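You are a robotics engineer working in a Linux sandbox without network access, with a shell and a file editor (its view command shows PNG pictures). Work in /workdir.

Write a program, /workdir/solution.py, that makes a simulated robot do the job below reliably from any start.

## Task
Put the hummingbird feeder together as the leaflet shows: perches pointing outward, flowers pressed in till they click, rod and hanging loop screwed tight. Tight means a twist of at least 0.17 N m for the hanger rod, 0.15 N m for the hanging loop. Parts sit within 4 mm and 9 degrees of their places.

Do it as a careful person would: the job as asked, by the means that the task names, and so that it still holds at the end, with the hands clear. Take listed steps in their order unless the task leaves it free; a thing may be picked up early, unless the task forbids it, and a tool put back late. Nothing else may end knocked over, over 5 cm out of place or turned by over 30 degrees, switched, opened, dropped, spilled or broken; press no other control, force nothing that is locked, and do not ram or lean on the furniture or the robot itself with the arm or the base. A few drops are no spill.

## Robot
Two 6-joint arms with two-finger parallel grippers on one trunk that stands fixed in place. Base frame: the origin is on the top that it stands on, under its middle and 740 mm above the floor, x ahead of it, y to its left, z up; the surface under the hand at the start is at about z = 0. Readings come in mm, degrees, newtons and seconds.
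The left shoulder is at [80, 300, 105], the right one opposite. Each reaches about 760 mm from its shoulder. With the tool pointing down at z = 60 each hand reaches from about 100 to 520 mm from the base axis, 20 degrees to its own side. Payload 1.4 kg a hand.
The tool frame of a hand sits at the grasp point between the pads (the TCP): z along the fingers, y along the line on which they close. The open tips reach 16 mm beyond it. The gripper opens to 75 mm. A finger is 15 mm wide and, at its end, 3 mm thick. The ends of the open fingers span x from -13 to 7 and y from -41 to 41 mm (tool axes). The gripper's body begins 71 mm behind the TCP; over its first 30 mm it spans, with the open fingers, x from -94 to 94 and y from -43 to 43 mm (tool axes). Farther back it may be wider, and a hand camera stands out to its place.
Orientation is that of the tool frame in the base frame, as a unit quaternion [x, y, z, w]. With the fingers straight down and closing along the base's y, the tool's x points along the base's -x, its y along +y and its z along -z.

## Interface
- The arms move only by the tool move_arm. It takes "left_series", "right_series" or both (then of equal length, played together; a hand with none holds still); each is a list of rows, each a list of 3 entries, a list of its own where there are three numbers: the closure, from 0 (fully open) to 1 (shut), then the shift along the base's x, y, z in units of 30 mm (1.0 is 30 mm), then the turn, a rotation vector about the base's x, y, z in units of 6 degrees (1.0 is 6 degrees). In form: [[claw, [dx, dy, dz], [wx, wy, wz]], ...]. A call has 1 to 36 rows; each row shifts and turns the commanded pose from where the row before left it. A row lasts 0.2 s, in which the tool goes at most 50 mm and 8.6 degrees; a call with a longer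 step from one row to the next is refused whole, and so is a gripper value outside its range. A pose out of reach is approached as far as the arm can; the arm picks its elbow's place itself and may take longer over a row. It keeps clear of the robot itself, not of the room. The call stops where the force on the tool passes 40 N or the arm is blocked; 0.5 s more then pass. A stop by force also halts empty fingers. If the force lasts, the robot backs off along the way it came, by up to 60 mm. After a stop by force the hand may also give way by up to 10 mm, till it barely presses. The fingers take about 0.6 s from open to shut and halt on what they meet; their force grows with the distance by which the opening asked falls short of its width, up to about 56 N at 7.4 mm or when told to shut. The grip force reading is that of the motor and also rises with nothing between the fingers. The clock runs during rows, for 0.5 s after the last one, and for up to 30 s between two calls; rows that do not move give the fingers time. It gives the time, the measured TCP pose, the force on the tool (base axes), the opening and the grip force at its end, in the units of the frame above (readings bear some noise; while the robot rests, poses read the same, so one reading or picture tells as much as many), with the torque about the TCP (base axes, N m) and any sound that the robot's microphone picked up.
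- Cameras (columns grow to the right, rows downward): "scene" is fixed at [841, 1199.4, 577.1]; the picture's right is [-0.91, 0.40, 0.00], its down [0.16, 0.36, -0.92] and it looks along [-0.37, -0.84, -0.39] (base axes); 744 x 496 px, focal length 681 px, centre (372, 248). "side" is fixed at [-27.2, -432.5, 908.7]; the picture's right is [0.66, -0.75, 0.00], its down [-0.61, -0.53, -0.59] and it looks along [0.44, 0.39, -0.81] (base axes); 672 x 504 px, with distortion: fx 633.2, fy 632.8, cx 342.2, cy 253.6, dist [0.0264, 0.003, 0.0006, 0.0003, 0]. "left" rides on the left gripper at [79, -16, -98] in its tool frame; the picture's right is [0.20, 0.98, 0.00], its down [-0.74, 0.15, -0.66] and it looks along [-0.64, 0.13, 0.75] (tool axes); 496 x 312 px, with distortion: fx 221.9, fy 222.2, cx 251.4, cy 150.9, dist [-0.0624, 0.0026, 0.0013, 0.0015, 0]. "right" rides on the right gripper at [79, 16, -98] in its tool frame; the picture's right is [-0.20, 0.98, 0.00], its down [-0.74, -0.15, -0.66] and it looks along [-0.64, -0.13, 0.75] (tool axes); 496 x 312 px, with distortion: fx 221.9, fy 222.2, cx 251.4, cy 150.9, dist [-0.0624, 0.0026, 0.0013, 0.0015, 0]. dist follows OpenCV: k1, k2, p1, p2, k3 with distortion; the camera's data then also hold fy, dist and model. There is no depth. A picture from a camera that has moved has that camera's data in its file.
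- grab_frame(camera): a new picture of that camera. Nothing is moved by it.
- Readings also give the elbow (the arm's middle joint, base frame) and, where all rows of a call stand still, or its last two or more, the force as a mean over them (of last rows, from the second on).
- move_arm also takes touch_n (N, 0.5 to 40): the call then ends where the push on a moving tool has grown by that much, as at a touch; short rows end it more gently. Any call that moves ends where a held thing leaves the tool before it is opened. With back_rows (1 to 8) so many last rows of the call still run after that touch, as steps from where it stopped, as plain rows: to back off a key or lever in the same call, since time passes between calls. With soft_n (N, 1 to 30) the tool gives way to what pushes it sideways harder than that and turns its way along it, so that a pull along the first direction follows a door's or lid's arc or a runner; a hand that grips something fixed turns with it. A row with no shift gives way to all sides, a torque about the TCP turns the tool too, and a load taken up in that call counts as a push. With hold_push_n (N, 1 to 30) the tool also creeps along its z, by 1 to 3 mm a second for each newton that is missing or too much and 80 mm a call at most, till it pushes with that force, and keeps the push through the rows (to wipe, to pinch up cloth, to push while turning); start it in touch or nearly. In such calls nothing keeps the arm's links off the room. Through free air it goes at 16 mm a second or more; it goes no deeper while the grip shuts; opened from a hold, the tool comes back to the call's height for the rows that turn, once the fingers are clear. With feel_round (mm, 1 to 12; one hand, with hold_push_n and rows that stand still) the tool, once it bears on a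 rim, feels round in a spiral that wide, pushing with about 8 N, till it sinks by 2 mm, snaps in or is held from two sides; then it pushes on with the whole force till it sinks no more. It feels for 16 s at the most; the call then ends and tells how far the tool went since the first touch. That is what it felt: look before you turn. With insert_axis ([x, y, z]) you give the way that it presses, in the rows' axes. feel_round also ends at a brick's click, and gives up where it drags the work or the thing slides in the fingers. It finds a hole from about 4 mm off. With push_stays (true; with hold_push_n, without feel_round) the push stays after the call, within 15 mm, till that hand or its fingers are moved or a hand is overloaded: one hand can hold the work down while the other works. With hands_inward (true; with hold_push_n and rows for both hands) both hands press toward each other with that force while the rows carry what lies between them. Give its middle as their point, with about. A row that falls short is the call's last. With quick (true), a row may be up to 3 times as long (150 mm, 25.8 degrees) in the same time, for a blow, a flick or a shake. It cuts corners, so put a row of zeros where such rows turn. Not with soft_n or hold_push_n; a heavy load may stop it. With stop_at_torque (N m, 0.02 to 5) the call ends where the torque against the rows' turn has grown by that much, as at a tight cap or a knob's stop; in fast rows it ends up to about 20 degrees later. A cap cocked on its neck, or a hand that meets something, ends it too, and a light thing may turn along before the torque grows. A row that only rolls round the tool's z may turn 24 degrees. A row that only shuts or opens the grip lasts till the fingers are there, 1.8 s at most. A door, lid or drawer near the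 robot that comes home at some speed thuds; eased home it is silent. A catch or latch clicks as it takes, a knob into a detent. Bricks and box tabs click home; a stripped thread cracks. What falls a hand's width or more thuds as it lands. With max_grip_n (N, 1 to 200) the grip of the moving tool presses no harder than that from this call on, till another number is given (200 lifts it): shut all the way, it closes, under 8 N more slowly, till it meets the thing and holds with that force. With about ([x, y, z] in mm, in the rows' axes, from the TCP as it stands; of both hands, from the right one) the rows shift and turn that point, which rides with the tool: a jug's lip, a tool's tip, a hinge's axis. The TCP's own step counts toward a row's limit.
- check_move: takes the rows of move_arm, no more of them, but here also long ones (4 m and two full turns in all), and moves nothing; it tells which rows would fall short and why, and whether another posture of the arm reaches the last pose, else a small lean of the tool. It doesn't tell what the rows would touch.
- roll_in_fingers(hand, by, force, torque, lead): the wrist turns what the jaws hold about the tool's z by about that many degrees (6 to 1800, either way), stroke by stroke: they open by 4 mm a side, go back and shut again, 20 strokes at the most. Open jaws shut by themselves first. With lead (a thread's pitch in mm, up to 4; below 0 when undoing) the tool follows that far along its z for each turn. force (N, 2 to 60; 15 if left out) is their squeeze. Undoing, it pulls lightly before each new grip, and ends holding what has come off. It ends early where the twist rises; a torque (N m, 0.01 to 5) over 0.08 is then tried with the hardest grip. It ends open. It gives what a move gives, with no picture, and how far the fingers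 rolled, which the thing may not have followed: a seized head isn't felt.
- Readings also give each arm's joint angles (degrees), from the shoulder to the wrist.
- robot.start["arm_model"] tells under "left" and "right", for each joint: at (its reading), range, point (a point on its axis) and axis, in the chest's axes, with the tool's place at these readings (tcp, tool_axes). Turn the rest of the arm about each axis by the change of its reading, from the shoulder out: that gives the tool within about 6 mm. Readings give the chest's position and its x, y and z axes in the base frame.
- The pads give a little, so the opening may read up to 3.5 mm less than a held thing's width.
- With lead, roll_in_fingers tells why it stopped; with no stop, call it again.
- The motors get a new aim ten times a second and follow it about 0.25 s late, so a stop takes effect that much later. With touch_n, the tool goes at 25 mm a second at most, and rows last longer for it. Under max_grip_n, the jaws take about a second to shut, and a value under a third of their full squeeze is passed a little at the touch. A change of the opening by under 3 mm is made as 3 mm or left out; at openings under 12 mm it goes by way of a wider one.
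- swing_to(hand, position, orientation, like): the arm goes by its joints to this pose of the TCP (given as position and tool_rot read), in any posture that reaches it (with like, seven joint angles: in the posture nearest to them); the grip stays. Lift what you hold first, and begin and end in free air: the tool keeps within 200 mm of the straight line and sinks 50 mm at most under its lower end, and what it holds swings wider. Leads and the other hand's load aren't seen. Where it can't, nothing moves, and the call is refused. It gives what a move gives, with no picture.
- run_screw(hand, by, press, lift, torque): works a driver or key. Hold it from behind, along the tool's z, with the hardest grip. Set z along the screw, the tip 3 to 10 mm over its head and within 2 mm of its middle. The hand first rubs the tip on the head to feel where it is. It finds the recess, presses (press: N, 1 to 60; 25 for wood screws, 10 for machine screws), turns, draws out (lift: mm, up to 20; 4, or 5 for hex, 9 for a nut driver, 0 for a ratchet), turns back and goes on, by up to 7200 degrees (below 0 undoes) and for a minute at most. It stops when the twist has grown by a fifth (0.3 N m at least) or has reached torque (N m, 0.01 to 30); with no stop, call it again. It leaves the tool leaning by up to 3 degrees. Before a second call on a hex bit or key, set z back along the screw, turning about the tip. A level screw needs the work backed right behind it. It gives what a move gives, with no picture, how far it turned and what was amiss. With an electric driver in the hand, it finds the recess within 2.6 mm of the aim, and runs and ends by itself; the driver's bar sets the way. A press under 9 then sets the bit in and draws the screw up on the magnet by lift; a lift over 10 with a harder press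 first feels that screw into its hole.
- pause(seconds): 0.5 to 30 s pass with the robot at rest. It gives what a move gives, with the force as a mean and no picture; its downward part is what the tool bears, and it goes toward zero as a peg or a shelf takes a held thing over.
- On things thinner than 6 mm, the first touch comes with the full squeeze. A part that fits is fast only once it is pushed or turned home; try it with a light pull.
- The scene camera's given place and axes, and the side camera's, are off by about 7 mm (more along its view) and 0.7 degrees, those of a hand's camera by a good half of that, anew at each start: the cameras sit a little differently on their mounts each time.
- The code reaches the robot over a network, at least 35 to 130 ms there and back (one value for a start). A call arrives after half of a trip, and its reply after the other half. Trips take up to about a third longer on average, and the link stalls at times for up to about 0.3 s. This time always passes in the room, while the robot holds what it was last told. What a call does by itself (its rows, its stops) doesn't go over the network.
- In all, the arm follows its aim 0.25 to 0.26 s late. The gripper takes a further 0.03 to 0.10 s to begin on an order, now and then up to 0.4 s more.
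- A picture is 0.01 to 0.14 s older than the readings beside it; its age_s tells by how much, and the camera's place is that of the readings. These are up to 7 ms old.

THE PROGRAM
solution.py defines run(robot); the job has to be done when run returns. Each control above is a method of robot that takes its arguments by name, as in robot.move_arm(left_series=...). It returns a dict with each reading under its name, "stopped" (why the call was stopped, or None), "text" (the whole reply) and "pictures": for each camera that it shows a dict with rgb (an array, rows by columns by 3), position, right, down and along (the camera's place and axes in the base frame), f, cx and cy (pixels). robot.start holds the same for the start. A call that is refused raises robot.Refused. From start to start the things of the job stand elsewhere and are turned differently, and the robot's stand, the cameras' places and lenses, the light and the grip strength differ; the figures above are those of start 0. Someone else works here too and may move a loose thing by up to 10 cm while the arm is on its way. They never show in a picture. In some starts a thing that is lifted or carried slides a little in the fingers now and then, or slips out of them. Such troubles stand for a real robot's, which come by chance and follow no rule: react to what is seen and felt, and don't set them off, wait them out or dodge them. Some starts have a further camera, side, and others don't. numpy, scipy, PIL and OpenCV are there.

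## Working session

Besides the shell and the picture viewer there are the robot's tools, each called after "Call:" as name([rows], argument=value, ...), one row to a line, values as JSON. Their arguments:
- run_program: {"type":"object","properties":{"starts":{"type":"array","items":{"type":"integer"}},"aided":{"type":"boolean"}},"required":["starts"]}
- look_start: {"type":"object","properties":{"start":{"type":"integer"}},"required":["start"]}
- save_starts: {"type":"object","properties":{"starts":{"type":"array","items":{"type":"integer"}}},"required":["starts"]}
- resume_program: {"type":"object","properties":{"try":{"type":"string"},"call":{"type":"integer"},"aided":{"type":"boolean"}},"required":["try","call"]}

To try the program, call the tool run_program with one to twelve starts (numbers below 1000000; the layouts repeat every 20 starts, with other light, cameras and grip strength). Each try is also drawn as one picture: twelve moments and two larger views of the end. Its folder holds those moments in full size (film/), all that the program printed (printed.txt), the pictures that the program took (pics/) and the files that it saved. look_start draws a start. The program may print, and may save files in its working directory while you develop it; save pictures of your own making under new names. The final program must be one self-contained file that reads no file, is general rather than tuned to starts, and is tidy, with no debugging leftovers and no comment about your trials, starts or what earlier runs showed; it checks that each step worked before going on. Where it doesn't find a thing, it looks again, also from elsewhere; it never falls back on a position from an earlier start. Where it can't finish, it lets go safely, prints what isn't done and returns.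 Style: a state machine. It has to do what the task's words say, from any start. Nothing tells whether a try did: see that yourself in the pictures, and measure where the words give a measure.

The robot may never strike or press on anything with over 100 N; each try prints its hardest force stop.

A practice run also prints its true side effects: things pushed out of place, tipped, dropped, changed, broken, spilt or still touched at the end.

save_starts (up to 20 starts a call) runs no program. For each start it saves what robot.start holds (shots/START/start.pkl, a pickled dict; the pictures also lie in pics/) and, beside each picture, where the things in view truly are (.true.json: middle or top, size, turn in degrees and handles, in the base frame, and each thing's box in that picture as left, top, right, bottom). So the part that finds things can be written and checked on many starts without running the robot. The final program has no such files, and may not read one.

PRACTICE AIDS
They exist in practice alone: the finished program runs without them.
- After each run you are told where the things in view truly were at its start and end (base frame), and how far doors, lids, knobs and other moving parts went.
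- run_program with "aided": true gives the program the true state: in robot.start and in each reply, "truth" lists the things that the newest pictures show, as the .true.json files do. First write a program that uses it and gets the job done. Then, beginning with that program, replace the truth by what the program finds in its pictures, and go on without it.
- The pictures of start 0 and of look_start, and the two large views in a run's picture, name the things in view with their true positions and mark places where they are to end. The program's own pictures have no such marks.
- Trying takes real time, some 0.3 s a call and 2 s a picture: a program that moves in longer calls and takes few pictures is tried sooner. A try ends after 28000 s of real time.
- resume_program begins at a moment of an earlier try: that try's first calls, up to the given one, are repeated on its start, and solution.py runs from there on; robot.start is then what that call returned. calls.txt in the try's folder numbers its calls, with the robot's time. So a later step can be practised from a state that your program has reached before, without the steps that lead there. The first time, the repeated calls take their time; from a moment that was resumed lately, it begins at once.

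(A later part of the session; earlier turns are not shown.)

```bash
cd /workdir && cat src/p75* src/p80*
```

```text
# ---------------------------------------------------------------- the feeder as the leaflet shows it
class Thread:
    """How a screwed part is turned: how high and deep the pads hold it, how wide it is there, and how the hand may lean.

    It goes down by travel mm, which takes the hand more than turns turns. Once home it is drawn up by draw degrees
    at a time, while the hand presses the feeder down (N)."""

    def __init__(self, height, depth, width, opening, squeeze, leans, travel, turns, draw, press):
        self.height, self.depth, self.width, self.opening, self.squeeze, self.leans = height, depth, width, opening, squeeze, leans
        self.travel, self.turns, self.draw, self.press = travel, turns, draw, press


ROD_THREAD = Thread(height=66.5, depth=9, width=24.2, opening=40, squeeze=40, leans=(17, 22, 30, 40),
                    travel=6.0, turns=5.2, draw=32, press=10)
LOOP_THREAD = Thread(height=196, depth=3, width=5.1, opening=46, squeeze=10, leans=(17, 22, 30, 40, 50, -20, -30, -40, -50),
                     travel=3.2, turns=1.7, draw=68, press=14)


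class Step:
    """A kind of part, its seats on what carries it, and the turn (degrees) after which it fits there again.

    It meets its socket touch mm above the seat, and could bump into something for lead mm above that."""

    def __init__(self, kind, carrier, seats, turn, touch, lead=0.0, thread=None):
        self.kind, self.carrier, self.seats, self.touch, self.lead, self.thread = kind, carrier, seats, touch, lead, thread
        self.turns = spins(2, np.arange(0, 360, turn) * DEG)
        self.rise = touch + lead + 18


STEPS = [Step(PERCH, BASIN, [T @ shift(SOCKET_R, 0, 9) for T in QUARTERS], 360, 16.9),
         Step(COVER, BASIN, [shift(z=RIM_Z)], 90, 17.5, 15.7),
         Step(FLOWER, COVER, [T @ shift(PORT_R, 0, -4.7) for T in QUARTERS], 15, 10.6),
         Step(ROD, BASIN, [shift(z=59.7)], 15, 8.3, thread=ROD_THREAD),
         Step(MOAT, BASIN, [shift(z=128.8)], 15, 32.0),
         Step(LOOP, BASIN, [shift(z=152.6)], 15, 8.2, thread=LOOP_THREAD)]


class Feeder:
    """The basin and the parts that are on it so far."""

    def __init__(self, world, basin):
        self.world, self.basin = world, basin
        basin.place = np.eye(4)

    @property
    def T(self):
        return self.basin.T

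    def parts(self, kind=None):
        return [thing for thing in self.world.things if thing.place is not None and kind in (None, thing.kind)]

    def loose(self, kind):
        return [thing for thing in self.world.all(kind) if thing.place is None]

    def mesh(self, but=()):
        return union([thing.kind.mesh.at(thing.place) for thing in self.parts() if thing not in but])

    def move_to(self, T):
        for thing in self.parts():
            thing.T = T @ thing.place

    def attach(self, thing, place):
        thing.place, thing.T = place, self.T @ place

    def free_seats(self, step):
        """The seats of a step that are still empty, in the frame of what carries them."""
        carrier = self.parts(step.carrier)[0]
        return [seat for seat in step.seats if all(gap(carrier.place @ seat, thing.place)[0] > 20 for thing in self.parts(step.kind))]

    def seats(self, step):
        """All poses in which a part may go on in a step, in the frame of what carries it."""
        return np.vstack([seat @ step.turns for seat in self.free_seats(step)])

    def goals(self, step):
        return self.parts(step.carrier)[0].T @ self.seats(step)

    def slack(self, step):
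        """The parts of a step that are on, but have yet to be clicked in or screwed tight."""
        return [thing for thing in self.parts(step.kind) if (step.thread or step.kind is FLOWER) and not thing.tight]

    def steps_left(self):
        return [step for step in STEPS if len(self.parts(step.kind)) < len(step.seats) or self.slack(step)]

    def sight(self, views, others=None, doubt=4.0):
        """Corrects the feeder's pose by some views; tells whether they bear it out."""
        mesh, prior = self.mesh(), levelled(self.T)
        info = spread((doubt, doubt, 1), (0.5, 0.5, doubt / 2))
        found = fit(views, mesh, self.T, info, others, prior=prior, centre=BASIN.centre, most=400)
        if found.score < 0.6 and found.seen > 60:
            again = fit(views, mesh, best_shift(views[0], mesh, self.T, 24, others), info / 9, others, 16, prior, BASIN.centre, 400)
            found = again if again.score > found.score + 0.1 else found
        if found.score > 0.45:
            self.move_to(found.T)
        return found.score > 0.45 or found.seen < 60

    def sight_cover(self, views, others):
        """The cover has a little play on its post, which shifts the flowers' holes."""
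        cover = self.parts(COVER)[0]
        riders = [cover] + self.parts(FLOWER)
        mesh = union([thing.kind.mesh.at(inv(cover.T) @ thing.T) for thing in riders])
        found = fit(views, mesh, cover.T, spread((0.5, 0.5, 0.1), (0.05, 0.05, 2)), self.mesh(riders).at(self.T) + others, 4, most=500)
        turn = pose(rz(heading((inv(cover.T) @ found.T)[:3, 0])))
        for thing in riders:
            self.attach(thing, turn @ thing.place)


# ---------------------------------------------------------------- choosing how to hold and where to put
def jaws_at(depth):
    """The tool's pose in the frame of the spot that its pads hold, so deep beyond the TCP."""
    return shift(1 + 0.4 * (9 - depth), 0, -depth)


class Grip:
    """All ways to hold a part at one spot across some directions about an axis, as tool poses in the part's frame.

    The hand leans from that axis by an angle between two leans; a positive one lifts its camera."""

    def __init__(self, kind, spot, across, width, depth=9.0, squeeze=25, leans=(-180, 180), price=0.0, axis=UP):
        self.spot, self.width, self.squeeze, self.price = spot, width, squeeze, price
        self.axis, self.flat = axis, len(across) <= 4
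        pitches = spins(1, np.arange(leans[0], leans[1] + 0.1, 7.5) * DEG)
        tools = np.vstack([pose(align(UP, axis) @ rz(a * DEG) @ DOWNWARD, spot) @ pitches @ jaws_at(depth) for a in across])
        balls = carry(tools, hand_balls(0, width + 5))
        self.tools = tools[(distance_to(kind.solids, balls[..., :3].reshape(-1, 3)).reshape(len(tools), -1) - balls[..., 3]).min(1) > 0.5]

    def squared(self, tool, hold):
        """A hold as the pads enforce it: the part is square to them and midway between them."""
        across = tool[:3, 1] if self.flat else np.cross(np.cross(self.axis, hold[1, :3]), self.axis)
        spot = apply(hold, self.spot)
        return shift(y=-spot[1]) @ turned(hold, align(hold[:3, :3] @ across, Y_AXIS), spot)

    def play(self, T, closing):
        """How far a held part at pose T may be off: it can slide along the pads and swing round the line on which they close."""
        axis = T[:3, :3] @ self.axis
        return spread((2.5, 0.6, 2.5), (0.7, 8, 0.7) if self.flat else (3, 8, 1.5), np.c_[axis, closing, np.cross(axis, closing)])


ALL_ROUND = range(0, 360, 15)
FIRM_GRIPS = {BASIN: [Grip(BASIN, (0, 0, 42), (0, 90, 180, 270), 14, squeeze=45, leans=(-30, 30))],
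              PERCH: [Grip(PERCH, (0, 0, 24), (0, 180), 13.3, squeeze=30), Grip(PERCH, (14.2, 0, 25.9), (90, 270), 41.4, 7, price=2)],
              COVER: [Grip(COVER, (0, 0, 14), ALL_ROUND, 33.5, squeeze=45, leans=(-45, 45))],
              FLOWER: [Grip(FLOWER, (0, 0, 16.6), ALL_ROUND, 30, 11.5, 50, leans=(-22.5, 60))],
              ROD: [Grip(ROD, (0, 0, 89), ALL_ROUND, 5.5, 7, 40, leans=(-37.5, 37.5)), Grip(ROD, (0, 0, 8), ALL_ROUND, 24.2, squeeze=50, price=2)],
              MOAT: [Grip(MOAT, (0, 0, 11), ALL_ROUND, 49.4, squeeze=45)],
              LOOP: [Grip(LOOP, (0, 0, 7), ALL_ROUND, 19.7, squeeze=40)]}
# Grips that do for laying a part down elsewhere, but not for putting it in.
LOOSE_GRIPS = {PERCH: [Grip(PERCH, (32, y, 25.9), range(0, 360, 30), 5.7, price=4, axis=Y_AXIS * np.sign(y)) for y in (-14, 14)],
               FLOWER: [Grip(FLOWER, (0, 0, 16.6), ALL_ROUND, 30, 11.5, 50), Grip(FLOWER, (0, 0, 6), ALL_ROUND, 8, 11, price=1)],
               MOAT: [Grip(MOAT, (0, 23.2, 13), (0, 180), 3, leans=(-30, 30), price=6)],
               LOOP: [Grip(LOOP, (0, 0, 32.4), ALL_ROUND, 32.4, 11, 40, price=4, axis=Y_AXIS)]
               + [Grip(LOOP, (0, 0, 32.4) + ry(a * DEG) @ (0, 0, 13.65), (a, a + 180), 5.1, 11, 40, price=5, axis=Y_AXIS) for a in (-90, -45, 45, 90)]}
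LIFT, SLACK = 35.0, 12.0   # how high a thing is lifted straight up; how much wider than it the jaws open
BASIN_WEIGHT = 11.0


def reach_cost(arm, tools, width, rise):
    """How awkward it is for an arm to come straight down to each of some tool poses, and to see there; infinite where it can't."""
    cost, balls = np.full(tools.shape[:-2], np.inf), hand_balls(arm.side, width)
    fair = tools[..., 2, 2] < -0.15
    fair[fair] = np.concatenate([(some[:, :3] @ balls[:, :3].T - balls[:, 3]).min(1) + some[:, 3] > 0.3
                                 for some in np.array_split(tools[..., 2, :][fair], fair.sum() // 2000 + 1)])
    tools = tools[fair]
    room = np.minimum(arm.room(arm.reach(tools)), arm.room(arm.reach(shift(z=rise) @ tools)))
    lean, sight = np.arccos(-tools[:, 2, 2].clip(-1, 1)), tools[:, 2, :3] @ unit(arm.mount[:3, 3])
    awkward = 4 * np.exp(-np.maximum(room, 0) / 8) + (lean / (40 * DEG)) ** 2 + (np.maximum(0.55 - sight, 0) / 0.25) ** 2
    cost[fair] = np.where(room > 3, awkward, np.inf)
    return cost


def crowding(world, arm, tools, width, rise, skip=()):
    """How near an arm comes to things on the way down to each of some tool poses, as a cost."""
    if not len(tools):
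        return np.zeros(0)
    room = [world.clearance(arm, arm.reach(shift(z=z) @ tools), hand_balls(arm.side, width), skip, False, 12) for z in (0, 4, 12, 22, rise)]
    return np.where(np.min(room, 0) > 0.3, 5 * np.exp(-np.maximum(np.min(room[1:], 0), 0) / 2.5), np.inf)


def fits(opening, width):
    """Whether the opening of shut fingers suits a width; the pads give a little."""
    return max(width - 5, width / 2) < opening < width + 3.5


def taking_costs(world, arm, thing, grip, tools, below=np.inf):
    """The cost of taking a thing with each of some tool poses in its frame; those above a limit are left infinite."""
    costs = reach_cost(arm, thing.T @ tools, grip.width + SLACK, LIFT) + grip.price
    costs[costs >= below] = np.inf
    costs[costs < below] += crowding(world, arm, thing.T @ tools[costs < below], grip.width + SLACK, LIFT)
    return costs


def cheapest_end(world, arm, thing, tools, prices, grip, rise):
    """The least cost of setting a thing down with the tool at one of some poses, each with its price, and that pose's index."""
    cost = reach_cost(arm, tools, grip.width + 8, rise) + prices
    order, best = np.argsort(cost)[:min(900, int(np.isfinite(cost).sum()))], (np.inf, None)
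    for first in range(0, len(order), 100):
        batch = order[first:first + 100]
        if cost[batch[0]] > best[0] - 0.5:
            break
        total = cost[batch] + crowding(world, arm, tools[batch], grip.width + 8, rise, [thing])
        best = min(best, (total.min(), batch[total.argmin()]), key=lambda pair: pair[0])
    return best


class Move:
    """An arm takes a thing with its tool at a pose in the thing's frame, and brings it to a goal."""

    def __init__(self, cost=np.inf, arm=None, thing=None, grip=None, tool=None, goal=None):
        self.cost, self.arm, self.thing, self.grip, self.tool, self.goal = cost, arm, thing, grip, tool, goal
        self.mounts = False   # whether the goal is the part's seat


def handiest(moves):
    return min(moves, key=lambda move: move.cost, default=Move())


def plan_move(world, thing, goals, prices=None, rise=LIFT, firm=True):
    """The handiest move of a thing to one of some goals, each with its price."""
    best, prices = Move(), np.zeros(len(goals)) if prices is None else prices
    order = np.argsort(prices)
    for arm, grip in itertools.product(world.arms, FIRM_GRIPS[thing.kind] + ([] if firm else LOOSE_GRIPS.get(thing.kind, []))):
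        taking = taking_costs(world, arm, thing, grip, grip.tools, best.cost)
        tools, taking = grip.tools[taking < best.cost], taking[taking < best.cost]
        for some in np.array_split(order, len(goals) * len(tools) // 60000 + 1):
            if len(tools) and len(some) and prices[some[0]] + taking.min() < best.cost - 0.5:
                cost, k = cheapest_end(world, arm, thing, (goals[some, None] @ tools).reshape(-1, 4, 4), (prices[some, None] + taking).ravel(), grip, rise)
                if cost < best.cost:
                    best = Move(cost, arm, thing, grip, tools[k % len(tools)], goals[some[k // len(tools)]])
    return best


def basin_sites(world, basin, own):
    """Poses for the basin that both arms reach well and that leave room all round, with their prices."""
    grid = np.array(list(itertools.product(np.arange(190, 440, 10), np.arange(-150, 151, 10))), float)
    sites = np.vstack([basin.T[None]] + [[pose(rz(heading(basin.T[:3, 0]) + turn * DEG), (x, y, 0)) for x, y in grid] for turn in range(-45, 45, 15)])
    perch = [(x, y, 0) for x, y in ((82, 10), (82, -10), (98, 18), (98, -18), (120, 0), (120, 22), (120, -22))]
    points = np.vstack([circle(r, 0, r // 3) for r in (12, 32, 52, 72)] + [apply(T, perch) for T in QUARTERS])
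    points = points @ sites[:, :3, :3].transpose(0, 2, 1) + sites[:, None, :3, 3]
    room = sample(world.room(on_table(10), own).astype(np.float32), ((points[..., :2] - TABLE[0, 0]) / SPACING)[..., ::-1]).min(1)
    prices = np.where(room > 6, 8 * np.exp(-np.maximum(room, 0) / 12), np.inf) + np.linalg.norm(sites[:, :2, 3] - basin.T[:2, 3], axis=1) / 400
    prices += (np.maximum(260 - sites[:, 0, 3], 0) / 40) ** 2
    for arm in world.arms:
        prices += (np.maximum(np.linalg.norm(sites[:, :2, 3] - arm.foot, axis=1) - 370, 0) / 35) ** 2
    prices[1:] += 1.5
    best = np.argsort(prices)[:30]
    return sites[best], prices[best]


def free_spots(world, thing):
    """Clear places on the table, not far from a thing: some that are handy for either arm, and one for both."""
    room = world.room(on_table(8), [thing]) - thing.kind.size
    clear = (room > 8) * (np.abs(TABLE[..., 1]) < 380) * (TABLE[..., 0] > 140) * (TABLE[..., 0] < 540)
    price = 6 * np.exp(-np.maximum(room, 0) / 25) + np.linalg.norm(TABLE - thing.centre[:2], axis=-1) / 250
    left, right = (((np.linalg.norm(TABLE - arm.foot, axis=-1) - 300) / 110) ** 2 for arm in world.arms)
    cells = [cell for far, count in ((left, 2), (right, 2), (2 * np.maximum(left, right), 1))
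             for cell in peaks(clear / (1 + price + far), 90, 0, count)]
    return np.array([TABLE[cell] for cell in cells]).reshape(-1, 2)


def laid(kind, turns, spots, height):
    """Poses of a part that is turned in some ways, with its lowest point at a height over some spots."""
    poses = turns.copy()
    poses[..., :2, 3] = -(poses[..., :2, :3] @ kind.centre)
    poses[..., 2, 3] = height - (poses[..., 2, :3] @ kind.mesh.V.T).min(-1)
    return np.array([shift(*spot) @ poses for spot in spots])


def lying(ups):
    """Turns about the vertical of a part that has each of some of its directions pointing up."""
    return (spins(2, np.arange(0, 360, 30) * DEG) @ np.array([pose(align(up, UP)) for up in ups])[:, None]).reshape(-1, 4, 4)


def onward_costs(world, thing, poses, goals, rise):
    """For poses in which a part might lie, the cost of the handiest move from there to a goal."""
    shape, poses = poses.shape[:-2], poses.reshape(-1, 4, 4)
    best = np.full(len(poses), np.inf)
    for arm, grip in itertools.product(world.arms, FIRM_GRIPS[thing.kind]):
        ends = goals[:, None] @ grip.tools
        cost = reach_cost(arm, ends, grip.width + 8, rise)
        ends, cost = ends[cost.argmin(0), np.arange(len(grip.tools))], cost.min(0) + grip.price
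        cost[cost < np.inf] += crowding(world, arm, ends[cost < np.inf], grip.width + 8, rise, [thing])
        cost = cost + reach_cost(arm, poses[:, None] @ grip.tools, grip.width + SLACK, LIFT)
        takes, cost = poses @ grip.tools[cost.argmin(1)], cost.min(1)
        cost[cost < np.inf] += crowding(world, arm, takes[cost < np.inf], grip.width + SLACK, LIFT, [thing])
        best = np.minimum(best, cost)
    return best.reshape(shape)


def handy_layouts(world, thing, goals, rise):
    """Ways to lay a part down so that it settles where one move takes it to a goal, with their prices."""
    kind, spots = thing.kind, free_spots(world, thing)
    rests = lying(kind.ups(kind.rests[:kind.handy]))
    tips = np.array([(0, 0, 0)] + [tip for share in (0.5, 1) for tip in circle(share * kind.steady * DEG, 0, 6)])
    poses = laid(kind, np.array([pose(rotation(tip)) @ rests for tip in tips]), spots, 1.5)
    settled = laid(kind, spins(2, np.array([-10, 10]) * DEG)[:, None] @ rests, spots, 0)
    prices = onward_costs(world, thing, settled, goals, rise).sum(1, keepdims=True) + 2.5 * np.linalg.norm(tips, axis=1)[:, None] / (kind.steady * DEG)
    return poses[prices < np.inf], prices[prices < np.inf]


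def turned_layouts(world, thing):
    """Ways to lay a part down, priced by how handy the rest is that it will settle into, and by how far it has to tip for that."""
    kind, now = thing.kind, thing.T[2, :3]
    rests = kind.ups(kind.rests)
    ups = np.vstack([now, rests, spread_directions(300)])
    between = np.arccos(np.clip(ups @ ups[:len(rests) + 1].T, -1, 1)) / DEG
    tipping, unhandy = between[:, 1:], np.arccos(np.clip(rests @ kind.ups(kind.rests[:1]).T, -1, 1)).min(1) / DEG
    settles = (tipping - 20 * (tipping[0] < 20)).argmin(1)
    prices = 20 + unhandy[settles] / 4 + tipping[np.arange(len(ups)), settles] / 6
    useful = (prices <= prices[0]) & (between[:, 0] < 110)
    poses = laid(kind, lying(ups[useful]), free_spots(world, thing), 1.5)
    return poses.reshape(-1, 4, 4), np.tile(np.repeat(prices[useful], 12), len(poses))


def or_dropped(poses, prices):
    """Adds the same poses a little higher up, for when the fingers reach below the part."""
    return np.vstack([poses, shift(z=7) @ poses]), np.r_[prices, prices + 1.5]


class Stroke:
    """Tool poses, 5 degrees apart and clockwise, through which an arm can turn a thing that stands on the feeder's axis."""

    def __init__(self, arm, headings, tool):
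        self.arm, self.first, self.last, self.tool = arm, headings[0], headings[0] - 5 * DEG * (len(headings) - 1), tool

    def at(self, spot, headings):
        return shift(*spot) @ spins(2, np.atleast_1d(headings)) @ self.tool

    def start(self, facing):
        """Where to take hold of a flat thing that has this heading: in line with it, or as near as may be."""
        return self.first if facing is None else min(self.last + (facing - self.last - 0.3) % np.pi + 0.3, self.first)

    def now(self):
        """The heading at which the hand stands."""
        middle = (self.first + self.last) / 2
        return middle + wrap(heading((self.arm.pose @ inv(self.tool))[:3, 0]) - middle)

    def room(self, facing):
        """How far the hand can turn a thing that it takes in line."""
        room = self.first - self.last if facing is None else (facing - self.last) % np.pi
        return room if room <= self.first - self.last else 0.0


def plan_strokes(world, spot, thread):
    strokes, headings = [], np.arange(180, -180, -5) * DEG
    for arm, lean in itertools.product(world.arms, thread.leans):
        tool = pose(ry(lean * DEG) @ DOWNWARD) @ jaws_at(thread.depth)
        tools = shift(*spot) @ spins(2, headings) @ tool
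        fair = np.min([arm.room(arm.reach(shift(z=z) @ tools)) for z in (4, -7)], 0) > 4
        if fair.any():
            fair[fair] = world.clearance(arm, arm.reach(tools[fair]), hand_balls(arm.side, thread.opening), other=False, far=12) > 1
            for first in np.flatnonzero(fair & ~np.roll(fair, 1)):
                strokes.append(Stroke(arm, np.roll(headings, -first)[:np.roll(fair, -first).argmin()], tool))
    return strokes
```

```bash
cd /workdir && cat src/p50* src/p15*
```

```text
# ---------------------------------------------------------------- things and the room they take
def block(x0, x1, y0, y1, z0, z1, T=np.eye(4)):
    low, high = np.array([x0, y0, z0], float), np.array([x1, y1, z1], float)
    return inv(T @ shift(*(low + high) / 2)), (high - low) / 2, 0.0, np.inf


def drum(r, z0, z1, T=np.eye(4), wall=np.inf):
    return block(-r, r, -r, r, z0, z1, T)[:2] + (r, wall)


def distance_to(solids, points):
    """Signed distance from points to the nearest of some blocks and drums."""
    nearest = np.full(len(points), np.inf)
    for frame, half, rounding, wall in solids:
        x, y, z = (np.abs(apply(frame, points)) - half + (rounding, rounding, 0)).T
        flat = np.hypot(np.maximum(x, 0), np.maximum(y, 0)) + np.minimum(np.maximum(x, y), 0) - rounding
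        flat = np.maximum(flat, -flat - wall)
        nearest = np.minimum(nearest, np.hypot(np.maximum(flat, 0), np.maximum(z, 0)) + np.minimum(np.maximum(flat, z), 0))
    return nearest


class Kind:
    """A sort of thing: its mesh for the cameras and its solids for keeping clear of it."""

    def __init__(self, name, mesh, solids, repeat=0, rests=(), handy=1, steady=20):
        self.name, self.mesh, self.solids, self.material = name, mesh, solids, mesh.material[0]
        self.repeat = repeat   # degrees about its axis after which it looks the same; 0 if it is round
        self.rests = [unit(up) for up in rests]   # what points up in the ways it lies by itself; the handiest first
        self.handy = handy     # from how many of those it can be mounted
        self.steady = steady   # degrees by which it may be tipped out of those and still fall back
        self.centre = (mesh.V.min(0) + mesh.V.max(0)) / 2
        self.size = np.linalg.norm(mesh.V - self.centre, axis=1).max()
        ends = mesh.V[mesh.edges()[0]]
        points = np.vstack([ends[:, 0] + t * (ends[:, 1] - ends[:, 0]) for t in (0, 0.25, 0.5, 0.75)])
        points = points[np.unique(np.round(points / (self.size / 3.5)), axis=0, return_index=True)[1]]
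        self.balls = np.c_[points, np.full(len(points), 2.0)]

    def ups(self, rests):
        """Some rests with their look-alikes."""
        return np.array([rz(turn * DEG) @ up for up in rests for turn in range(0, 360 if up[2] < 0.999 else 1, self.repeat or 60)])


QUARTERS = [pose(rz(k * np.pi / 2)) for k in range(4)]
BASIN = Kind("basin", make_basin(), [drum(71.1, 0, RIM_Z, wall=8), drum(64, 0, 7.8), block(-7, 7, -7, 7, 0, 51.6), drum(3, 0, 67.3)]
             + [block(64, 94.7, -9, 9, 8, SOCKET_Z, T) for T in QUARTERS], 90, [UP])
COVER = Kind("cover", make_cover(), [drum(74.5, 0, 5.7), drum(16.8, 0, 19.4)], 90, [UP, -UP])
FLOWER = Kind("flower", make_flower(), [drum(4, 0, 12), drum(15.5, 11.9, 20.5)], 72, [UP, -UP, (0.67, 0, 0.74)], steady=6)
PERCH = Kind("perch", make_perch(), [block(-4, 4, -4, 4, 0, 17), block(-6.6, 6.6, -6.6, 6.6, 17.3, 30.5), block(0, 32, -2.9, 2.9, 23, 28.8),
                                     block(29.1, 34.9, -21, 21, 23, 28.8)], 360, [(-0.61, 0, 0.79), (0.36, 0.93, 0), (0.36, -0.93, 0), (0.09, 0, -1)])
MOAT = Kind("moat", make_moat(), [drum(24.7, 0, 19.6)], 0, [UP, -UP])
ROD = Kind("rod", make_rod(), [drum(12.1, 0, 17), drum(3.8, 0, 72), drum(8.9, 71.6, 74.7), drum(2.8, 0, 106.2)], 0, [UP, (1, 0, -0.05)], steady=10)
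LOOP = Kind("loop", make_loop(), [drum(9.9, 0, 17), drum(16.2, -2.6, 2.6, pose(rx(np.pi / 2), (0, 0, 32.4)), 5.1)], 180, [UP, (0.1, 0.97, -0.2)], 2)
TRAY = Kind("tray", box(-58, 58, -115, 115, 0, 22, WOOD), [block(-58, 58, -115, 115, 0, 22)])
BOARD = Kind("board", box(-25, 25, -85, 85, 0, 12, WOOD), [block(-25, 25, -85, 85, 0, 12)] + [drum(2.5, 0, 21, shift(y=y)) for y in (-60, 60)])
LEAFLET = Kind("leaflet", loft([rect(0, 5, -210, 210, 0), rect(186, 191, -210, 210, 265)], PAPER),
               [block(-4, 150, -214, 214, 0, 335, pose(ry(35 * DEG)))])

# Room that the arms keep out of until the things that may stand in it have been found.
UNSEEN_PARTS = Kind("low parts", box(0, 900, -800, 800, 0, 45, NOTHING), [block(0, 900, -800, 800, 0, 45)])
UNSEEN_ROD = Kind("rod", box(260, 900, -800, 800, 0, 130, NOTHING), [block(260, 900, -800, 800, 0, 130)])
UNSEEN_LEAFLET = Kind("leaflet", box(485, 900, -800, 800, 0, 280, NOTHING), [block(0, 300, -800, 800, 0, 340, pose(ry(35 * DEG), (485, 0, 0)))])


class Thing:
    """Something on the table. Once it is mounted, place is its pose in the basin's frame; tight tells that it is fast there."""

    def __init__(self, kind, T):
        self.kind, self.T, self.place, self.tight = kind, T, None, False

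    @property
    def centre(self):
        return apply(self.T, self.kind.centre)


TRUNK = [drum(62, 0, 70), drum(44, 0, 900)]
FEET = [solid for T in (shift(60, 300), shift(60, -300)) for solid in (drum(62, 0, 150, T), block(-38, 38, -102, 102, 0, 22, T))]
STAND = TRUNK + FEET


class World:
    def __init__(self, arms):
        self.arms, self.things = arms, []

    def all(self, kind):
        return [thing for thing in self.things if thing.kind is kind]

    def add(self, kind, T, views):
        self.things.append(Thing(kind, T))
        for view in views:
            view.explain(kind.mesh.at(T))
        return self.things[-1]

    def meshes_near(self, spot, radius, but=()):
        """The things that may hide something near a spot, as one mesh."""
        meshes = [thing.kind.mesh.at(thing.T) for thing in self.things if thing not in but and thing.kind.material != NOTHING
                  and distance_to(thing.kind.solids, apply(inv(thing.T), [(*spot[:2], 10)]))[0] < radius]
        return union(meshes) if meshes else None

    def drop(self, kind):
        self.things = [thing for thing in self.things if thing.kind is not kind]

    def explain(self, views, bearers=()):
        """Marks in some views what the things found so far account for; other parts may lie on those of some kinds."""
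        for view, thing in itertools.product(views, self.things):
            if thing.kind.material != NOTHING:
                view.explain(thing.kind.mesh.at(thing.T), thing.kind in bearers)

    def room(self, points, but=()):
        """The distance from points to the nearest thing or part of the robot's stand."""
        flat = points.reshape(-1, 3)
        distances = [distance_to(thing.kind.solids, apply(inv(thing.T), flat)) for thing in self.things if thing not in but]
        return np.min(distances + [distance_to(STAND, flat)], 0).reshape(points.shape[:-1])

    def other(self, arm):
        return next(a for a in self.arms if a is not arm)

    def look(self, arm):
        """A view through an arm's camera."""
        view = arm.picture()
        view.mate, view.white = self.other(arm).bent, arm.white
        return self.frame(view)

    def frame(self, view):
        """Works out where a view was taken from and what of the robot is in its way."""
        arm, mate = view.arm, self.other(view.arm)
        view.T = arm.tools(view.bent + arm.offsets)[0] @ arm.mount
        view.blockers = gripper_mesh(view.opening).at(inv(arm.mount))
        own = arm.body(view.bent + arm.offsets, np.zeros((0, 4)))[0, :sum(map(len, LINK_BALLS[:2]))]
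        view.hide(np.vstack([own, mate.body(view.mate + mate.offsets, hand_balls(mate.side, WIDEST))[0]]))
        return view

    def clearance(self, arm, Q, tool_balls, skip=(), other=True, far=45.0):
        """For each posture, the least distance from the arm to the table, the things and the rest of the robot."""
        balls = arm.body(Q, tool_balls)
        centres, radii = balls[..., :3], balls[..., 3] + 0.4 * np.clip(balls[..., 3] - 4, 0, 10)
        room = np.minimum(centres[..., 2] - radii, far)
        carried = [a.load for a in self.arms]
        for thing in self.things:
            if thing not in skip and thing not in carried:
                close = ((centres - thing.centre) ** 2).sum(-1) < (thing.kind.size + radii + far) ** 2
                room[close] = np.minimum(room[close], distance_to(thing.kind.solids, apply(inv(thing.T), centres[close])) - radii[close])
        upper, links = len(LINK_BALLS[0]), sum(map(len, LINK_BALLS[:2]))
        close = centres[..., 0] < 125 + radii + far
        room[close] = np.minimum(room[close], distance_to(TRUNK, centres[close]) - radii[close])
        close[:, :links] = False
        room[close] = np.minimum(room[close], distance_to(FEET, centres[close]) - radii[close] - 4 * (radii[close] > 8))
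        big = links + np.flatnonzero(radii[0, links:] > 8)
        room = np.minimum(room.min(1), ball_gaps(balls[:, big], balls[:, :upper]))
        if other:
            mate = self.other(arm)
            theirs = mate.body(mate.q, mate.balls())
            room = np.minimum(room, ball_gaps(coarse(balls), coarse(theirs)) - 15)
        return room

    def way(self, arm, goal, tool_balls):
        """Corner postures of a way to a goal posture, as high and wide of things as is handy."""
        start = arm.q
        ends = self.clearance(arm, np.array([start, goal]), tool_balls)
        least = min(arm.room(start), arm.room(goal), 0) - 1.5

        def strain(a, b, wish):
            """The cost of a leg; infinite if it comes too near anything."""
            Q = np.linspace(a, b, int(np.abs((b - a) * LEVERS).sum() / 16) + 2)
            away = np.abs((Q[:, None] - [start, goal]) * LEVERS).sum(-1)
            need = np.minimum((np.minimum(ends, wish) - 1.5 + 0.005 * (wish - 5) * away).min(1), wish)
            room = self.clearance(arm, Q, tool_balls)
            return np.inf if (room < need).any() or arm.room(Q).min() < least else 16 * (1 + 5 * (1 - room / 45)).sum()

        def cost(corners, wish):
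            total = 60 * len(corners)
            for a, b in zip([start] + corners, corners):
                total += strain(a, b, wish) if total < np.inf else 0
            return total

        def lifted(q, share):
            return q + share * (RAISED - q) * (0, 1, 1, 0.5, 0, 0)

        def astray(q):
            return np.clip(lifted(q, random.uniform()) + random.normal(0, 0.3, 6) * random.uniform(), LOWEST + 0.1, HIGHEST - 0.1)

        plain = [[goal], [lifted((start + goal) / 2, 0.4), goal]] + [[lifted(start, s), lifted(goal, s), goal] for s in (0.2, 0.45, 1)]
        random = np.random.default_rng(0)
        for wish in (16, 10, 5):
            for batch in range(5):
                ways = [[astray(start), astray(goal), goal] for _ in range(10)] if batch else plain
                costs = [cost(corners, wish) for corners in ways]
                if min(costs) < np.inf:
                    return ways[int(np.argmin(costs))]
        arm.shunned.append(goal)
        raise Trouble(f"no free way for the {arm.name} arm")

    def way_out(self, arm, width, far):
        """The cost and the postures of the clearest straight way out of a tight spot: up or, for an empty hand, back."""
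        T, ways = arm.pose, []
        for back in (0,) if arm.load else (0, 0.5, 1):
            direction = unit((1 - back) * UP - back * T[:3, 2])
            path = arm.reach(np.array([moved(T, step * direction) for step in np.linspace(0, far, 11)]))
            path = np.vstack([arm.q, path[1:][np.minimum.accumulate(arm.room(path[1:])) > -2]])
            room = self.clearance(arm, path, arm.balls(width), other=False, far=12)
            ways.append((np.exp(-room / 1.5).sum() + 0.3 * back + 0.5 * (11 - len(path)), path))
        return min(ways, key=lambda way: way[0])

    def go(self, arm, goal):
        """Takes an arm to a tool pose or a posture through free air."""
        arm.travel(self.way(arm, goal if goal.ndim == 1 else arm.reach(goal), arm.balls()))

    def park(self, arm):
        q = RAISED + (arm.side * 40 * DEG, 0, 0, 0, 0, 0)
        if np.abs(arm.q - q).max() > 8 * DEG:
            self.go(arm, q)


RAISED = np.array([0, -22, 62, 75, 0, 0]) * DEG
LEVERS = np.array([450, 450, 400, 260, 180, 130.0])


def coarse(balls):
    """Fewer balls for the same body: the small ones are thinned out and swollen."""
    small = np.flatnonzero(balls[0, :, 3] <= 8)
    return np.concatenate([np.delete(balls, small, 1), balls[:, small[::5]] + (0, 0, 0, 5)], 1)


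def ball_gaps(A, B):
    """The least gap between two sets of balls, for each of a stack of postures."""
    squares = (A[..., :3] ** 2).sum(-1)[..., None] + (B[..., :3] ** 2).sum(-1)[:, None] - 2 * A[..., :3] @ B[..., :3].transpose(0, 2, 1)
    return (np.sqrt(np.maximum(squares, 0)) - A[..., 3:] - B[:, None, :, 3]).min((1, 2))


# ---------------------------------------------------------------- the parts (mm, each standing on z = 0)
SOCKET_R, SOCKET_Z, PORT_R, RIM_Z = 86.1, 25.9, 50.1, 34.1


def make_basin():
    bowl = lathe([(56, 0), (64, 7.4), (71.1, 29), (71.1, RIM_Z), (63.3, RIM_Z), (63.5, 7.8)], GREEN, 40)
    socket = [rect(SOCKET_R - 4.3, SOCKET_R + 4.3, -4.3, 4.3, z) for z in (SOCKET_Z, 10)]
    lug = loft([rect(64, 94.7, -8.85, 8.85, z) for z in (8, SOCKET_Z)] + socket, GREEN)
    return bowl + fourfold(lug) + box(-7, 7, -7, 7, 2, 51.6, GREEN) + lathe([(2.85, 50), (2.85, 66.5), (2, 67.3)], BRASS, 12)


def make_cover():
    rings = [circle(74.5, 0, 40), circle(74.5, 5.7, 40), circle(16.8, 5.7, 40), circle(16.8, 19.4, 40), square(14.7, 19.4, 40), square(14.7, 0, 40)]
    return loft(rings, RED, True) + fourfold(lathe([(4.8, 5.2), (4.8, 5.73)], HOLE, 12).at(shift(PORT_R)))


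def make_flower():
    a = np.arange(40) * 9 * DEG
    off = wrap(a, 72 * DEG)
    r = 8.26 * np.cos(off) + np.sqrt(8.0 ** 2 - (8.26 * np.sin(off)) ** 2)
    petals = loft([np.c_[r * np.cos(a), r * np.sin(a), 0 * a + z] for z in (11.9, 20.3)], YELLOW)
    return petals + lathe([(2.8, 0), (4, 3.5), (4, 13)], YELLOW, 12) + lathe([(5.7, 19), (5.7, 20.7)], ORANGE, 12)


def make_perch():
    peg = loft([rect(-s, s, -s, s, z) for s, z in ((2.7, 0), (4.0, 3.2), (4.0, 18))], BLACK)
    arm = lathe([(2.85, 0), (2.85, 32)], BLACK, 10).at(pose(ry(np.pi / 2), (0, 0, 25.9)))
    bar = lathe([(2.85, -21), (2.85, 21)], BLACK, 10).at(pose(rx(np.pi / 2), (32, 0, 25.9)))
    return peg + box(-6.55, 6.55, -6.65, 6.65, 17.3, 30.5, BLACK) + arm + bar


def make_moat():
    return lathe([(22.7, 0), (24.7, 1.8), (24.7, 19.6), (21.7, 19.6), (21.9, 3.5), (7.1, 3.5), (7.1, 19.5), (3.1, 19.5), (3.1, 0)], COPPER, 28, True)


def make_rod():
    return lathe([(12.1, 0), (12.1, 14.4), (3.75, 20.8), (3.75, 71.6), (8.85, 71.6), (8.85, 74.7), (2.75, 74.7), (2.75, 106.2)], BRASS, 16)


def make_loop():
    a = np.arange(8) * np.pi / 4
    ring = lathe(list(zip(13.65 + 2.55 * np.cos(a), 2.55 * np.sin(a))), BRASS, 16, True).at(pose(rx(np.pi / 2), (0, 0, 32.4)))
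    return lathe([(3.1, 10), (3.1, 0), (9.85, 0), (9.85, 13.6), (3.4, 19.8)], BRASS, 16) + ring
```

```bash
cd /workdir && cat src/p20*
```

```text
# ---------------------------------------------------------------- pictures
class View:
    """A picture, the pose T of its camera, and what stands in front of the things looked for."""

    def __init__(self, picture, T=None, blockers=None):
        self.rgb = np.asarray(picture["rgb"]).astype(np.float32)
        self.height, self.width = self.rgb.shape[:2]
        self.focal = np.array([picture["f"], picture.get("fy", picture["f"])], float)
        self.centre = np.array([picture["cx"], picture["cy"]], float) - 0.5
        self.dist = np.asarray(picture.get("dist", np.zeros(5)), float)
        self.T = stated_pose(picture) if T is None else T
        self.blockers = blockers
        self.white = None
        self.clear = np.ones((self.height, self.width), np.float32)   # 0 where the robot is in the way
        self.known = np.zeros_like(self.clear)                        # 1 where a thing that has been found shows
        self._maps = {}

    def pixels(self, P):
        """Pixels of points that are given in the camera's frame."""
        x, y = (P[:, :2] / np.maximum(P[:, 2:], 1.0)).T
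        k1, k2, p1, p2, k3 = self.dist
        r2 = np.minimum(x * x + y * y, 3.0)
        k = 1 + r2 * (k1 + r2 * (k2 + r2 * k3))
        return np.c_[x * k + 2 * p1 * x * y + p2 * (r2 + 2 * x * x),
                     y * k + 2 * p2 * x * y + p1 * (r2 + 2 * y * y)] * self.focal + self.centre

    def project(self, points):
        return self.pixels(apply(inv(self.T), np.atleast_2d(points)))

    def rays(self, pixels):
        """Directions in the camera's frame, with a depth of one."""
        pixels = np.atleast_2d(pixels)
        rays = np.c_[(pixels - self.centre) / self.focal, np.ones(len(pixels))]
        for _ in range(8):
            rays[:, :2] += (pixels - self.pixels(rays)) / self.focal
        return rays

    def on_level(self, pixels, z):
        """Where the rays through pixels meet the level plane at height z."""
        d = self.rays(pixels) @ self.T[:3, :3].T
        return self.T[:3, 3] + d * ((z - self.T[2, 3]) / np.minimum(d[:, 2], -1e-3))[:, None]

    def inside(self, pixels, border=0):
        return ((pixels >= border) & (pixels <= np.array([self.width, self.height]) - 1 - border)).all(-1)

    def silhouette(self, mesh):
        """The pixels that a mesh covers."""
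        P = apply(inv(self.T), mesh.V)
        mask = np.zeros((self.height, self.width), np.uint8)
        facing = (mesh.N * (mesh.V[mesh.F[:, 0]] - self.T[:3, 3])).sum(1) < 0
        for corners in np.round(self.pixels(P) * 16).astype(np.int32)[mesh.F[facing & (P[mesh.F, 2] > 10).all(1)]]:
            cv2.fillConvexPoly(mask, corners, 1, cv2.LINE_8, 4)
        return mask

    def hide(self, balls):
        """Marks what the gripper and some balls cover as not seen."""
        mask = cv2.dilate(self.silhouette(self.blockers.at(self.T)), np.ones((11, 11), np.uint8))
        P = apply(inv(self.T), balls[:, :3])
        for centre, depth, radius in zip(self.pixels(P), P[:, 2], balls[:, 3]):
            if depth > 1.5 * radius:
                cv2.circle(mask, centre.astype(int).tolist(), int(1.2 * radius * self.focal[0] / depth + 4), 1, -1)
        self.clear = 1 - mask.astype(np.float32)

    def explain(self, mesh, bears=False):
        """Marks the pixels that a mesh accounts for; if it may bear other things, only those of its own colour."""
        silhouette, brush, material = self.silhouette(mesh), np.ones((5, 5), np.uint8), mesh.material[0]
        mask = cv2.dilate(silhouette, brush).astype(np.float32)
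        if material == WOOD:
            mask *= self.chance(WOOD)
        elif bears:
            mask -= cv2.erode(silhouette, brush) * (1 - self.chance(material))
        self.known = np.maximum(self.known, mask)

    def news(self, material):
        return self.chance(material) * (1 - self.known)

    def worth(self, point):
        """How good a look this view has of a point; 0 if it doesn't see it."""
        P = apply(inv(self.T), point)
        pixel = self.pixels(P[None])
        if P[2] < 0.55 * norm(P) or not self.inside(pixel, 4)[0]:
            return 0.0
        around = pixel + np.array([[0, 0], [1, 0], [-1, 0], [0, 1], [0, -1]]) * 14 * self.focal / P[2]
        return float((sample(self.clear, around[None])[0] * self.inside(around)).mean() ** 2 * 200 / max(norm(P), 120))

    def log_tones(self):
        r, g, b = cv2.split(np.log(cv2.GaussianBlur(self.rgb, (0, 0), 0.6) + 8))
        return np.dstack([(r + g + b) / 3, r - g, g - b])

    def own_white(self):
        """The tones of the table, going by this picture alone."""
        tones = self.log_tones()[::4, ::4].reshape(-1, 3)
        plain = (np.abs(tones[:, 1]) < 0.22) & (np.abs(tones[:, 2]) < 0.3) & (tones[:, 0] > np.percentile(tones[:, 0], 80) - 0.7)
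        return np.median(tones[plain] if plain.sum() > 50 else tones, 0)

    def balance(self, white):
        self.white, self._maps = white, {}

    def tones(self):
        """Log lightness, redness and yellowness of each pixel, measured from the table's."""
        if "tones" not in self._maps:
            self._maps["tones"] = cv2.split(self.log_tones() - (self.own_white() if self.white is None else self.white).astype(np.float32))
        return self._maps["tones"]

    def chance(self, material):
        """How much each pixel looks like a material, from 0 to 1."""
        if material not in self._maps:
            self._maps[material] = colour_chance(material, *self.tones()).astype(np.float32)
        return self._maps[material]


def stated_pose(picture):
    u, _, v = np.linalg.svd(np.stack([picture["right"], picture["down"], picture["along"]], 1))
    return pose(u @ v, picture["position"])


def colour_chance(material, light, red, yellow):
    if material == GREEN:
        return sigmoid((-red - 0.22) / 0.05)
    if material == RED:
        return sigmoid((red - 0.45) / 0.08) * sigmoid((0.3 * red - yellow) / 0.06)
    if material == YELLOW:
        return sigmoid((yellow - 0.42) / 0.08) * sigmoid((0.08 + 0.16 * yellow - red) / 0.04)
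    if material == BRASS:
        return sigmoid((yellow + 0.5 * red - 0.42) / 0.08) * sigmoid((0.8 * yellow - red) / 0.06)
    if material == ORANGE:
        return sigmoid((red - 0.26) / 0.05) * sigmoid((red - 0.45 * yellow) / 0.05)
    if material == COPPER:   # paler where it shines
        reddish = sigmoid((red + 0.2 * np.clip(light + 0.7, 0, 0.7) - 0.26) / 0.04)
        return reddish * sigmoid((red - 0.45 * yellow) / 0.04) * sigmoid((yellow - 0.2 * red) / 0.04)
    if material == FINGER:
        return sigmoid((-light - 0.6) / 0.12) * sigmoid((0.3 - np.hypot(red + 0.08, yellow + 0.1)) / 0.05)
    if material == BLACK:   # bluer than the shadows on the table
        return colour_chance(FINGER, light - 0.05, red, yellow) * (0.2 + 0.8 * sigmoid((-yellow - 0.05 * light - 0.06) / 0.015))
    if material == WOOD:
        return sigmoid((yellow - 0.08) / 0.025) * sigmoid((0.45 - yellow) / 0.05) * sigmoid((0.25 - np.abs(red)) / 0.04)
    if material == PAPER:
        return sigmoid((light - 0.12) / 0.1) * sigmoid((0.06 - yellow) / 0.025)
    return np.full_like(light, 0.5)


def sample(image, pixels):
    pixels = pixels.astype(np.float32)
    return cv2.remap(image, pixels[..., 0], pixels[..., 1], cv2.INTER_LINEAR, borderMode=cv2.BORDER_REPLICATE)


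# ---------------------------------------------------------------- fitting models to edges
class Outline:
    """Points on the edges of a posed mesh that a view can see, with what lies on either side."""

    def __init__(self, view, mesh, T, others=None, most=260):
        C = inv(view.T) @ T
        V = apply(C, mesh.V)
        E, f1, f2, sharp, convex = mesh.edges()
        facing = ((mesh.N @ C[:3, :3].T) * V[mesh.F[:, 0]]).sum(1) < 0
        a, b = V[E[:, 0]], V[E[:, 1]]
        shown = np.where(facing[f1] == facing[f2], sharp & facing[f1], convex)
        shown = np.flatnonzero(shown & (np.minimum(a[:, 2], b[:, 2]) > 15))
        pa, pb = view.pixels(a[shown]), view.pixels(b[shown])
        length = np.linalg.norm(pb - pa, axis=1) * (view.inside(pa, -40) | view.inside(pb, -40))
        ends = np.cumsum(length)
        total = ends[-1] if len(ends) else 0.0
        self.spacing = max(1.5, total / most)
        along = np.arange(self.spacing / 2, total, self.spacing)
        k = np.searchsorted(ends, along)
        t = (1 - (ends[k] - along) / length[k])[:, None]
        self.edge, self.t = E[shown[k]], t
        P = a[shown[k]] * (1 - t) + b[shown[k]] * t
        self.pixel = view.pixels(P)
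        tangent = unit(view.pixels(P + 0.3 * unit(b[shown[k]] - a[shown[k]])) - self.pixel)
        self.normal = np.c_[tangent[:, 1], -tangent[:, 0]]
        self.point = apply(inv(C), P)
        self.inner = self.outer = np.zeros(len(P), int)
        self.all = len(P)
        if not len(P):
            return
        F, material, N = mesh.F, mesh.material, mesh.N @ C[:3, :3].T
        for extra in (None if others is None else others.at(inv(view.T)), view.blockers):
            if extra is not None:
                F, V = np.vstack([F, extra.F + len(V)]), np.vstack([V, extra.V])
                material, N = np.concatenate([material, extra.material]), np.vstack([N, extra.N])
        ray = P / P[:, 2:]
        aside = np.c_[1.3 * self.normal / view.focal, np.zeros(len(P))]
        face, depth = (v.reshape(3, -1) for v in cast(V, F, np.vstack([ray, ray - aside, ray + aside])))
        flip = depth[2] < depth[1]
        self.normal[flip] *= -1
        near, far = np.where(flip, face[2], face[1]), np.where(flip, face[1], face[2])
        material = np.append(material, NOTHING)
        self.inner, self.outer = material[near], material[far]
        step = np.abs(depth[1] - depth[2]) > 0.03 * P[:, 2]
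        distinct = (self.inner != self.outer) | step | ((N[near] * N[far]).sum(1) < 0.85)
        own = ((near >= 0) & (near < len(mesh.F))) | ((far >= 0) & (far < len(mesh.F)) & (self.inner != FINGER))
        self.keep((depth[0] > P[:, 2] - 0.8) & (near >= 0) & own & distinct & view.inside(self.pixel, 2))

    def keep(self, which):
        for name in ("edge", "t", "pixel", "normal", "point", "inner", "outer"):
            setattr(self, name, getattr(self, name)[which])

    def border(self):
        """Which points part two materials that differ in colour."""
        alike = np.isin(self.inner, (BLACK, FINGER)) & np.isin(self.outer, (BLACK, FINGER))
        return (self.inner != self.outer) & ~alike


def edge_candidates(view, outline, reach):
    """Offsets along each normal at which the picture has an edge, and how well each one suits."""
    steps = np.arange(-reach - 3, reach + 3.01, 0.5)
    line = outline.pixel[:, None] + steps[None, :, None] * outline.normal[:, None]
    beside = outline.normal[:, None, ::-1] * [1, -1]
    colour = (sample(view.rgb, line - beside) + sample(view.rgb, line) + sample(view.rgb, line + beside)) / 3
    shiny = (outline.inner == BRASS) & outline.border()
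    grey = colour[shiny].mean(2, keepdims=True)
    colour[shiny] = (colour[shiny] + 8) / (grey + 8) * (0.35 * grey + 0.65 * grey.mean(1, keepdims=True))
    tint = 200 * np.clip(sample(view.tones()[2], line), -0.12, 0.04) * (outline.inner == BLACK)[:, None]
    both = np.dstack([colour, tint])
    slope = np.linalg.norm(both[:, 8:-4] + both[:, 7:-5] - both[:, 5:-7] - both[:, 4:-8], axis=2) / 2
    lightness = np.minimum(colour[:, 9:-3].mean(2), colour[:, 3:-9].mean(2))
    before, middle, after = slope[:, :-2], slope[:, 1:-1], slope[:, 2:]
    peak = (middle > before) & (middle >= after)
    offset = steps[7:-7] + 0.25 * np.clip((after - before) / (2 * middle - before - after + 1e-6), -1, 1)
    strength = (middle / (5 + 0.12 * lightness[:, 1:-1])) ** 2
    suits = np.zeros_like(middle)
    border = outline.border()
    for inner, outer in set(zip(outline.inner, outline.outer)):
        rows = (outline.inner == inner) & (outline.outer == outer)
        mine = sample(view.chance(outer if inner == HOLE else inner), line[rows])
        low, high = (mine[:, 2:-12] + mine[:, 4:-10]) / 2, (mine[:, 12:-2] + mine[:, 10:-4]) / 2
        if inner == HOLE:
            suits[rows] = 0.8 * high
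        elif outer == HOLE:
            suits[rows] = 0.8 * low
        elif border[rows][0]:
            suits[rows] = low * (1 - high) + 0.08 * low + 0.01
        else:
            suits[rows] = 0.4 * low * high
    return offset, peak * suits * strength / (1 + strength) * view.inside(line[:, 7:-7], 1)


def pixel_jacobian(view, T, outline, pivot):
    """Offsets of the outline's points along their normals, and their change with a small motion."""
    world = apply(T, outline.point)
    P = apply(inv(view.T), world)
    n = outline.normal * view.focal
    along = np.c_[n, -(n * P[:, :2]).sum(1) / P[:, 2]] / P[:, 2:] @ view.T[:3, :3].T
    offset = ((view.pixels(P) - outline.pixel) * outline.normal).sum(1)
    return offset, np.c_[along, np.cross(world - pivot, along)]


def match(candidates, offset, blur):
    """Each point's distance to the edge that it most likely belongs to, and its weight."""
    where, suits = candidates
    miss = where - offset[:, None]
    weight = suits * np.exp(-0.5 * (miss / blur) ** 2)
    sharp = weight ** 2
    return (sharp * miss).sum(1) / (sharp.sum(1) + 1e-12), weight.sum(1) / (weight.sum(1) + 0.15)


def spread(shift_mm, turn_deg, axes=None):
    """The information matrix of a pose that is known to these tolerances along the given axes."""
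    info = np.diag(1 / np.r_[np.broadcast_to(shift_mm, 3), np.broadcast_to(turn_deg, 3) * DEG] ** 2)
    frame = np.kron(np.eye(2), np.eye(3) if axes is None else axes)
    return frame @ info @ frame.T


def difference(T, prior, centre):
    return np.r_[apply(T, centre) - apply(prior, centre), rotvec(T[:3, :3] @ prior[:3, :3].T)]


class Fit:
    """A fitted pose T, with how well the pictures bear out the model's border (score, a share) and inner edges (detail)."""

    def __init__(self, T, score=0.0, detail=0.0, seen=0.0, info=None):
        self.T, self.score, self.detail, self.seen, self.info = T, score, detail, seen, info


def fit(views, mesh, T, info, others=None, reach=8, prior=None, centre=None, most=260):
    """Moves a mesh from pose T until its edges lie on those of the pictures, which may look a little swollen or shrunk."""
    prior = T if prior is None else prior
    centre = (mesh.V.min(0) + mesh.V.max(0)) / 2 if centre is None else centre
    swell = 0.0
    for span in [r for r in (16, 8, 4) if r <= reach] + [2.5]:
        outlines = [(v, o) for v in views for o in [Outline(v, mesh, T, others, most)] if len(o.point)]
        if not outlines:
            return Fit(T)
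        found = [edge_candidates(v, o, span) for v, o in outlines]
        for blur in np.geomspace(span * 0.55, max(span * 0.22, 0.6), 5):
            pivot = apply(T, centre)
            H, g = np.pad(info, (0, 1)), np.r_[-info @ difference(T, prior, centre), -swell / 0.25 ** 2]
            H[6, 6] = 1 / 0.25 ** 2
            good, count = np.zeros(2), 0.0
            for (view, outline), candidates in zip(outlines, found):
                offset, J = pixel_jacobian(view, T, outline, pivot)
                border = outline.border()
                J = np.c_[J, outline.outer == NOTHING]
                miss, weight = match(candidates, offset + swell * J[:, 6], blur)
                inner = outline.outer == outline.inner
                inner |= np.isin(outline.inner, (HOLE, ORANGE)) | np.isin(outline.outer, (HOLE, ORANGE))
                good += outline.spacing * np.array([(weight[border] > 0.5).sum(), (weight[inner] - 0.2).sum()])
                count += outline.spacing * border.sum()
                weight = weight * min(outline.spacing / 4, 1) / (0.7 * blur) ** 2
                H += J.T @ (J * weight[:, None])
                g += J.T @ (weight * miss)
            step = np.linalg.solve(H, g)
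            T, swell = moved(turned(T, rotation(step[3:6]), pivot), step[:3]), swell + step[6]
    return Fit(T, *good / max(count, 1), count, H[:6, :6] - np.outer(H[6, :6], H[6, :6]) / H[6, 6])


def best_shift(view, mesh, T, reach, others=None):
    """Slides a mesh across the picture to where its colours agree best with it."""
    outline = Outline(view, mesh, T, others, 200)
    outline.keep(outline.border() & (outline.inner != HOLE))
    if len(outline.point) < 8:
        return T
    stride = max(1.5, reach / 14)
    steps = np.arange(-reach, reach + 0.1, stride)
    shifts = np.stack(np.meshgrid(steps, steps), -1).reshape(-1, 1, 2)
    score = -0.08 * len(outline.point) * (shifts[:, 0] ** 2).sum(1) / reach ** 2
    for material in set(outline.inner):
        rows = outline.inner == material
        at, across = outline.pixel[rows] + shifts, max(1.8, 0.8 * stride) * outline.normal[rows]
        score += (sample(view.chance(material), at - across) - sample(view.chance(material), at + across)).sum(1)
    middle = outline.pixel.mean(0)
    before, after = view.rays([middle, middle + shifts[score.argmax(), 0]]) @ view.T[:3, :3].T
    return turned(T, align(before, after), view.T[:3, 3])
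```

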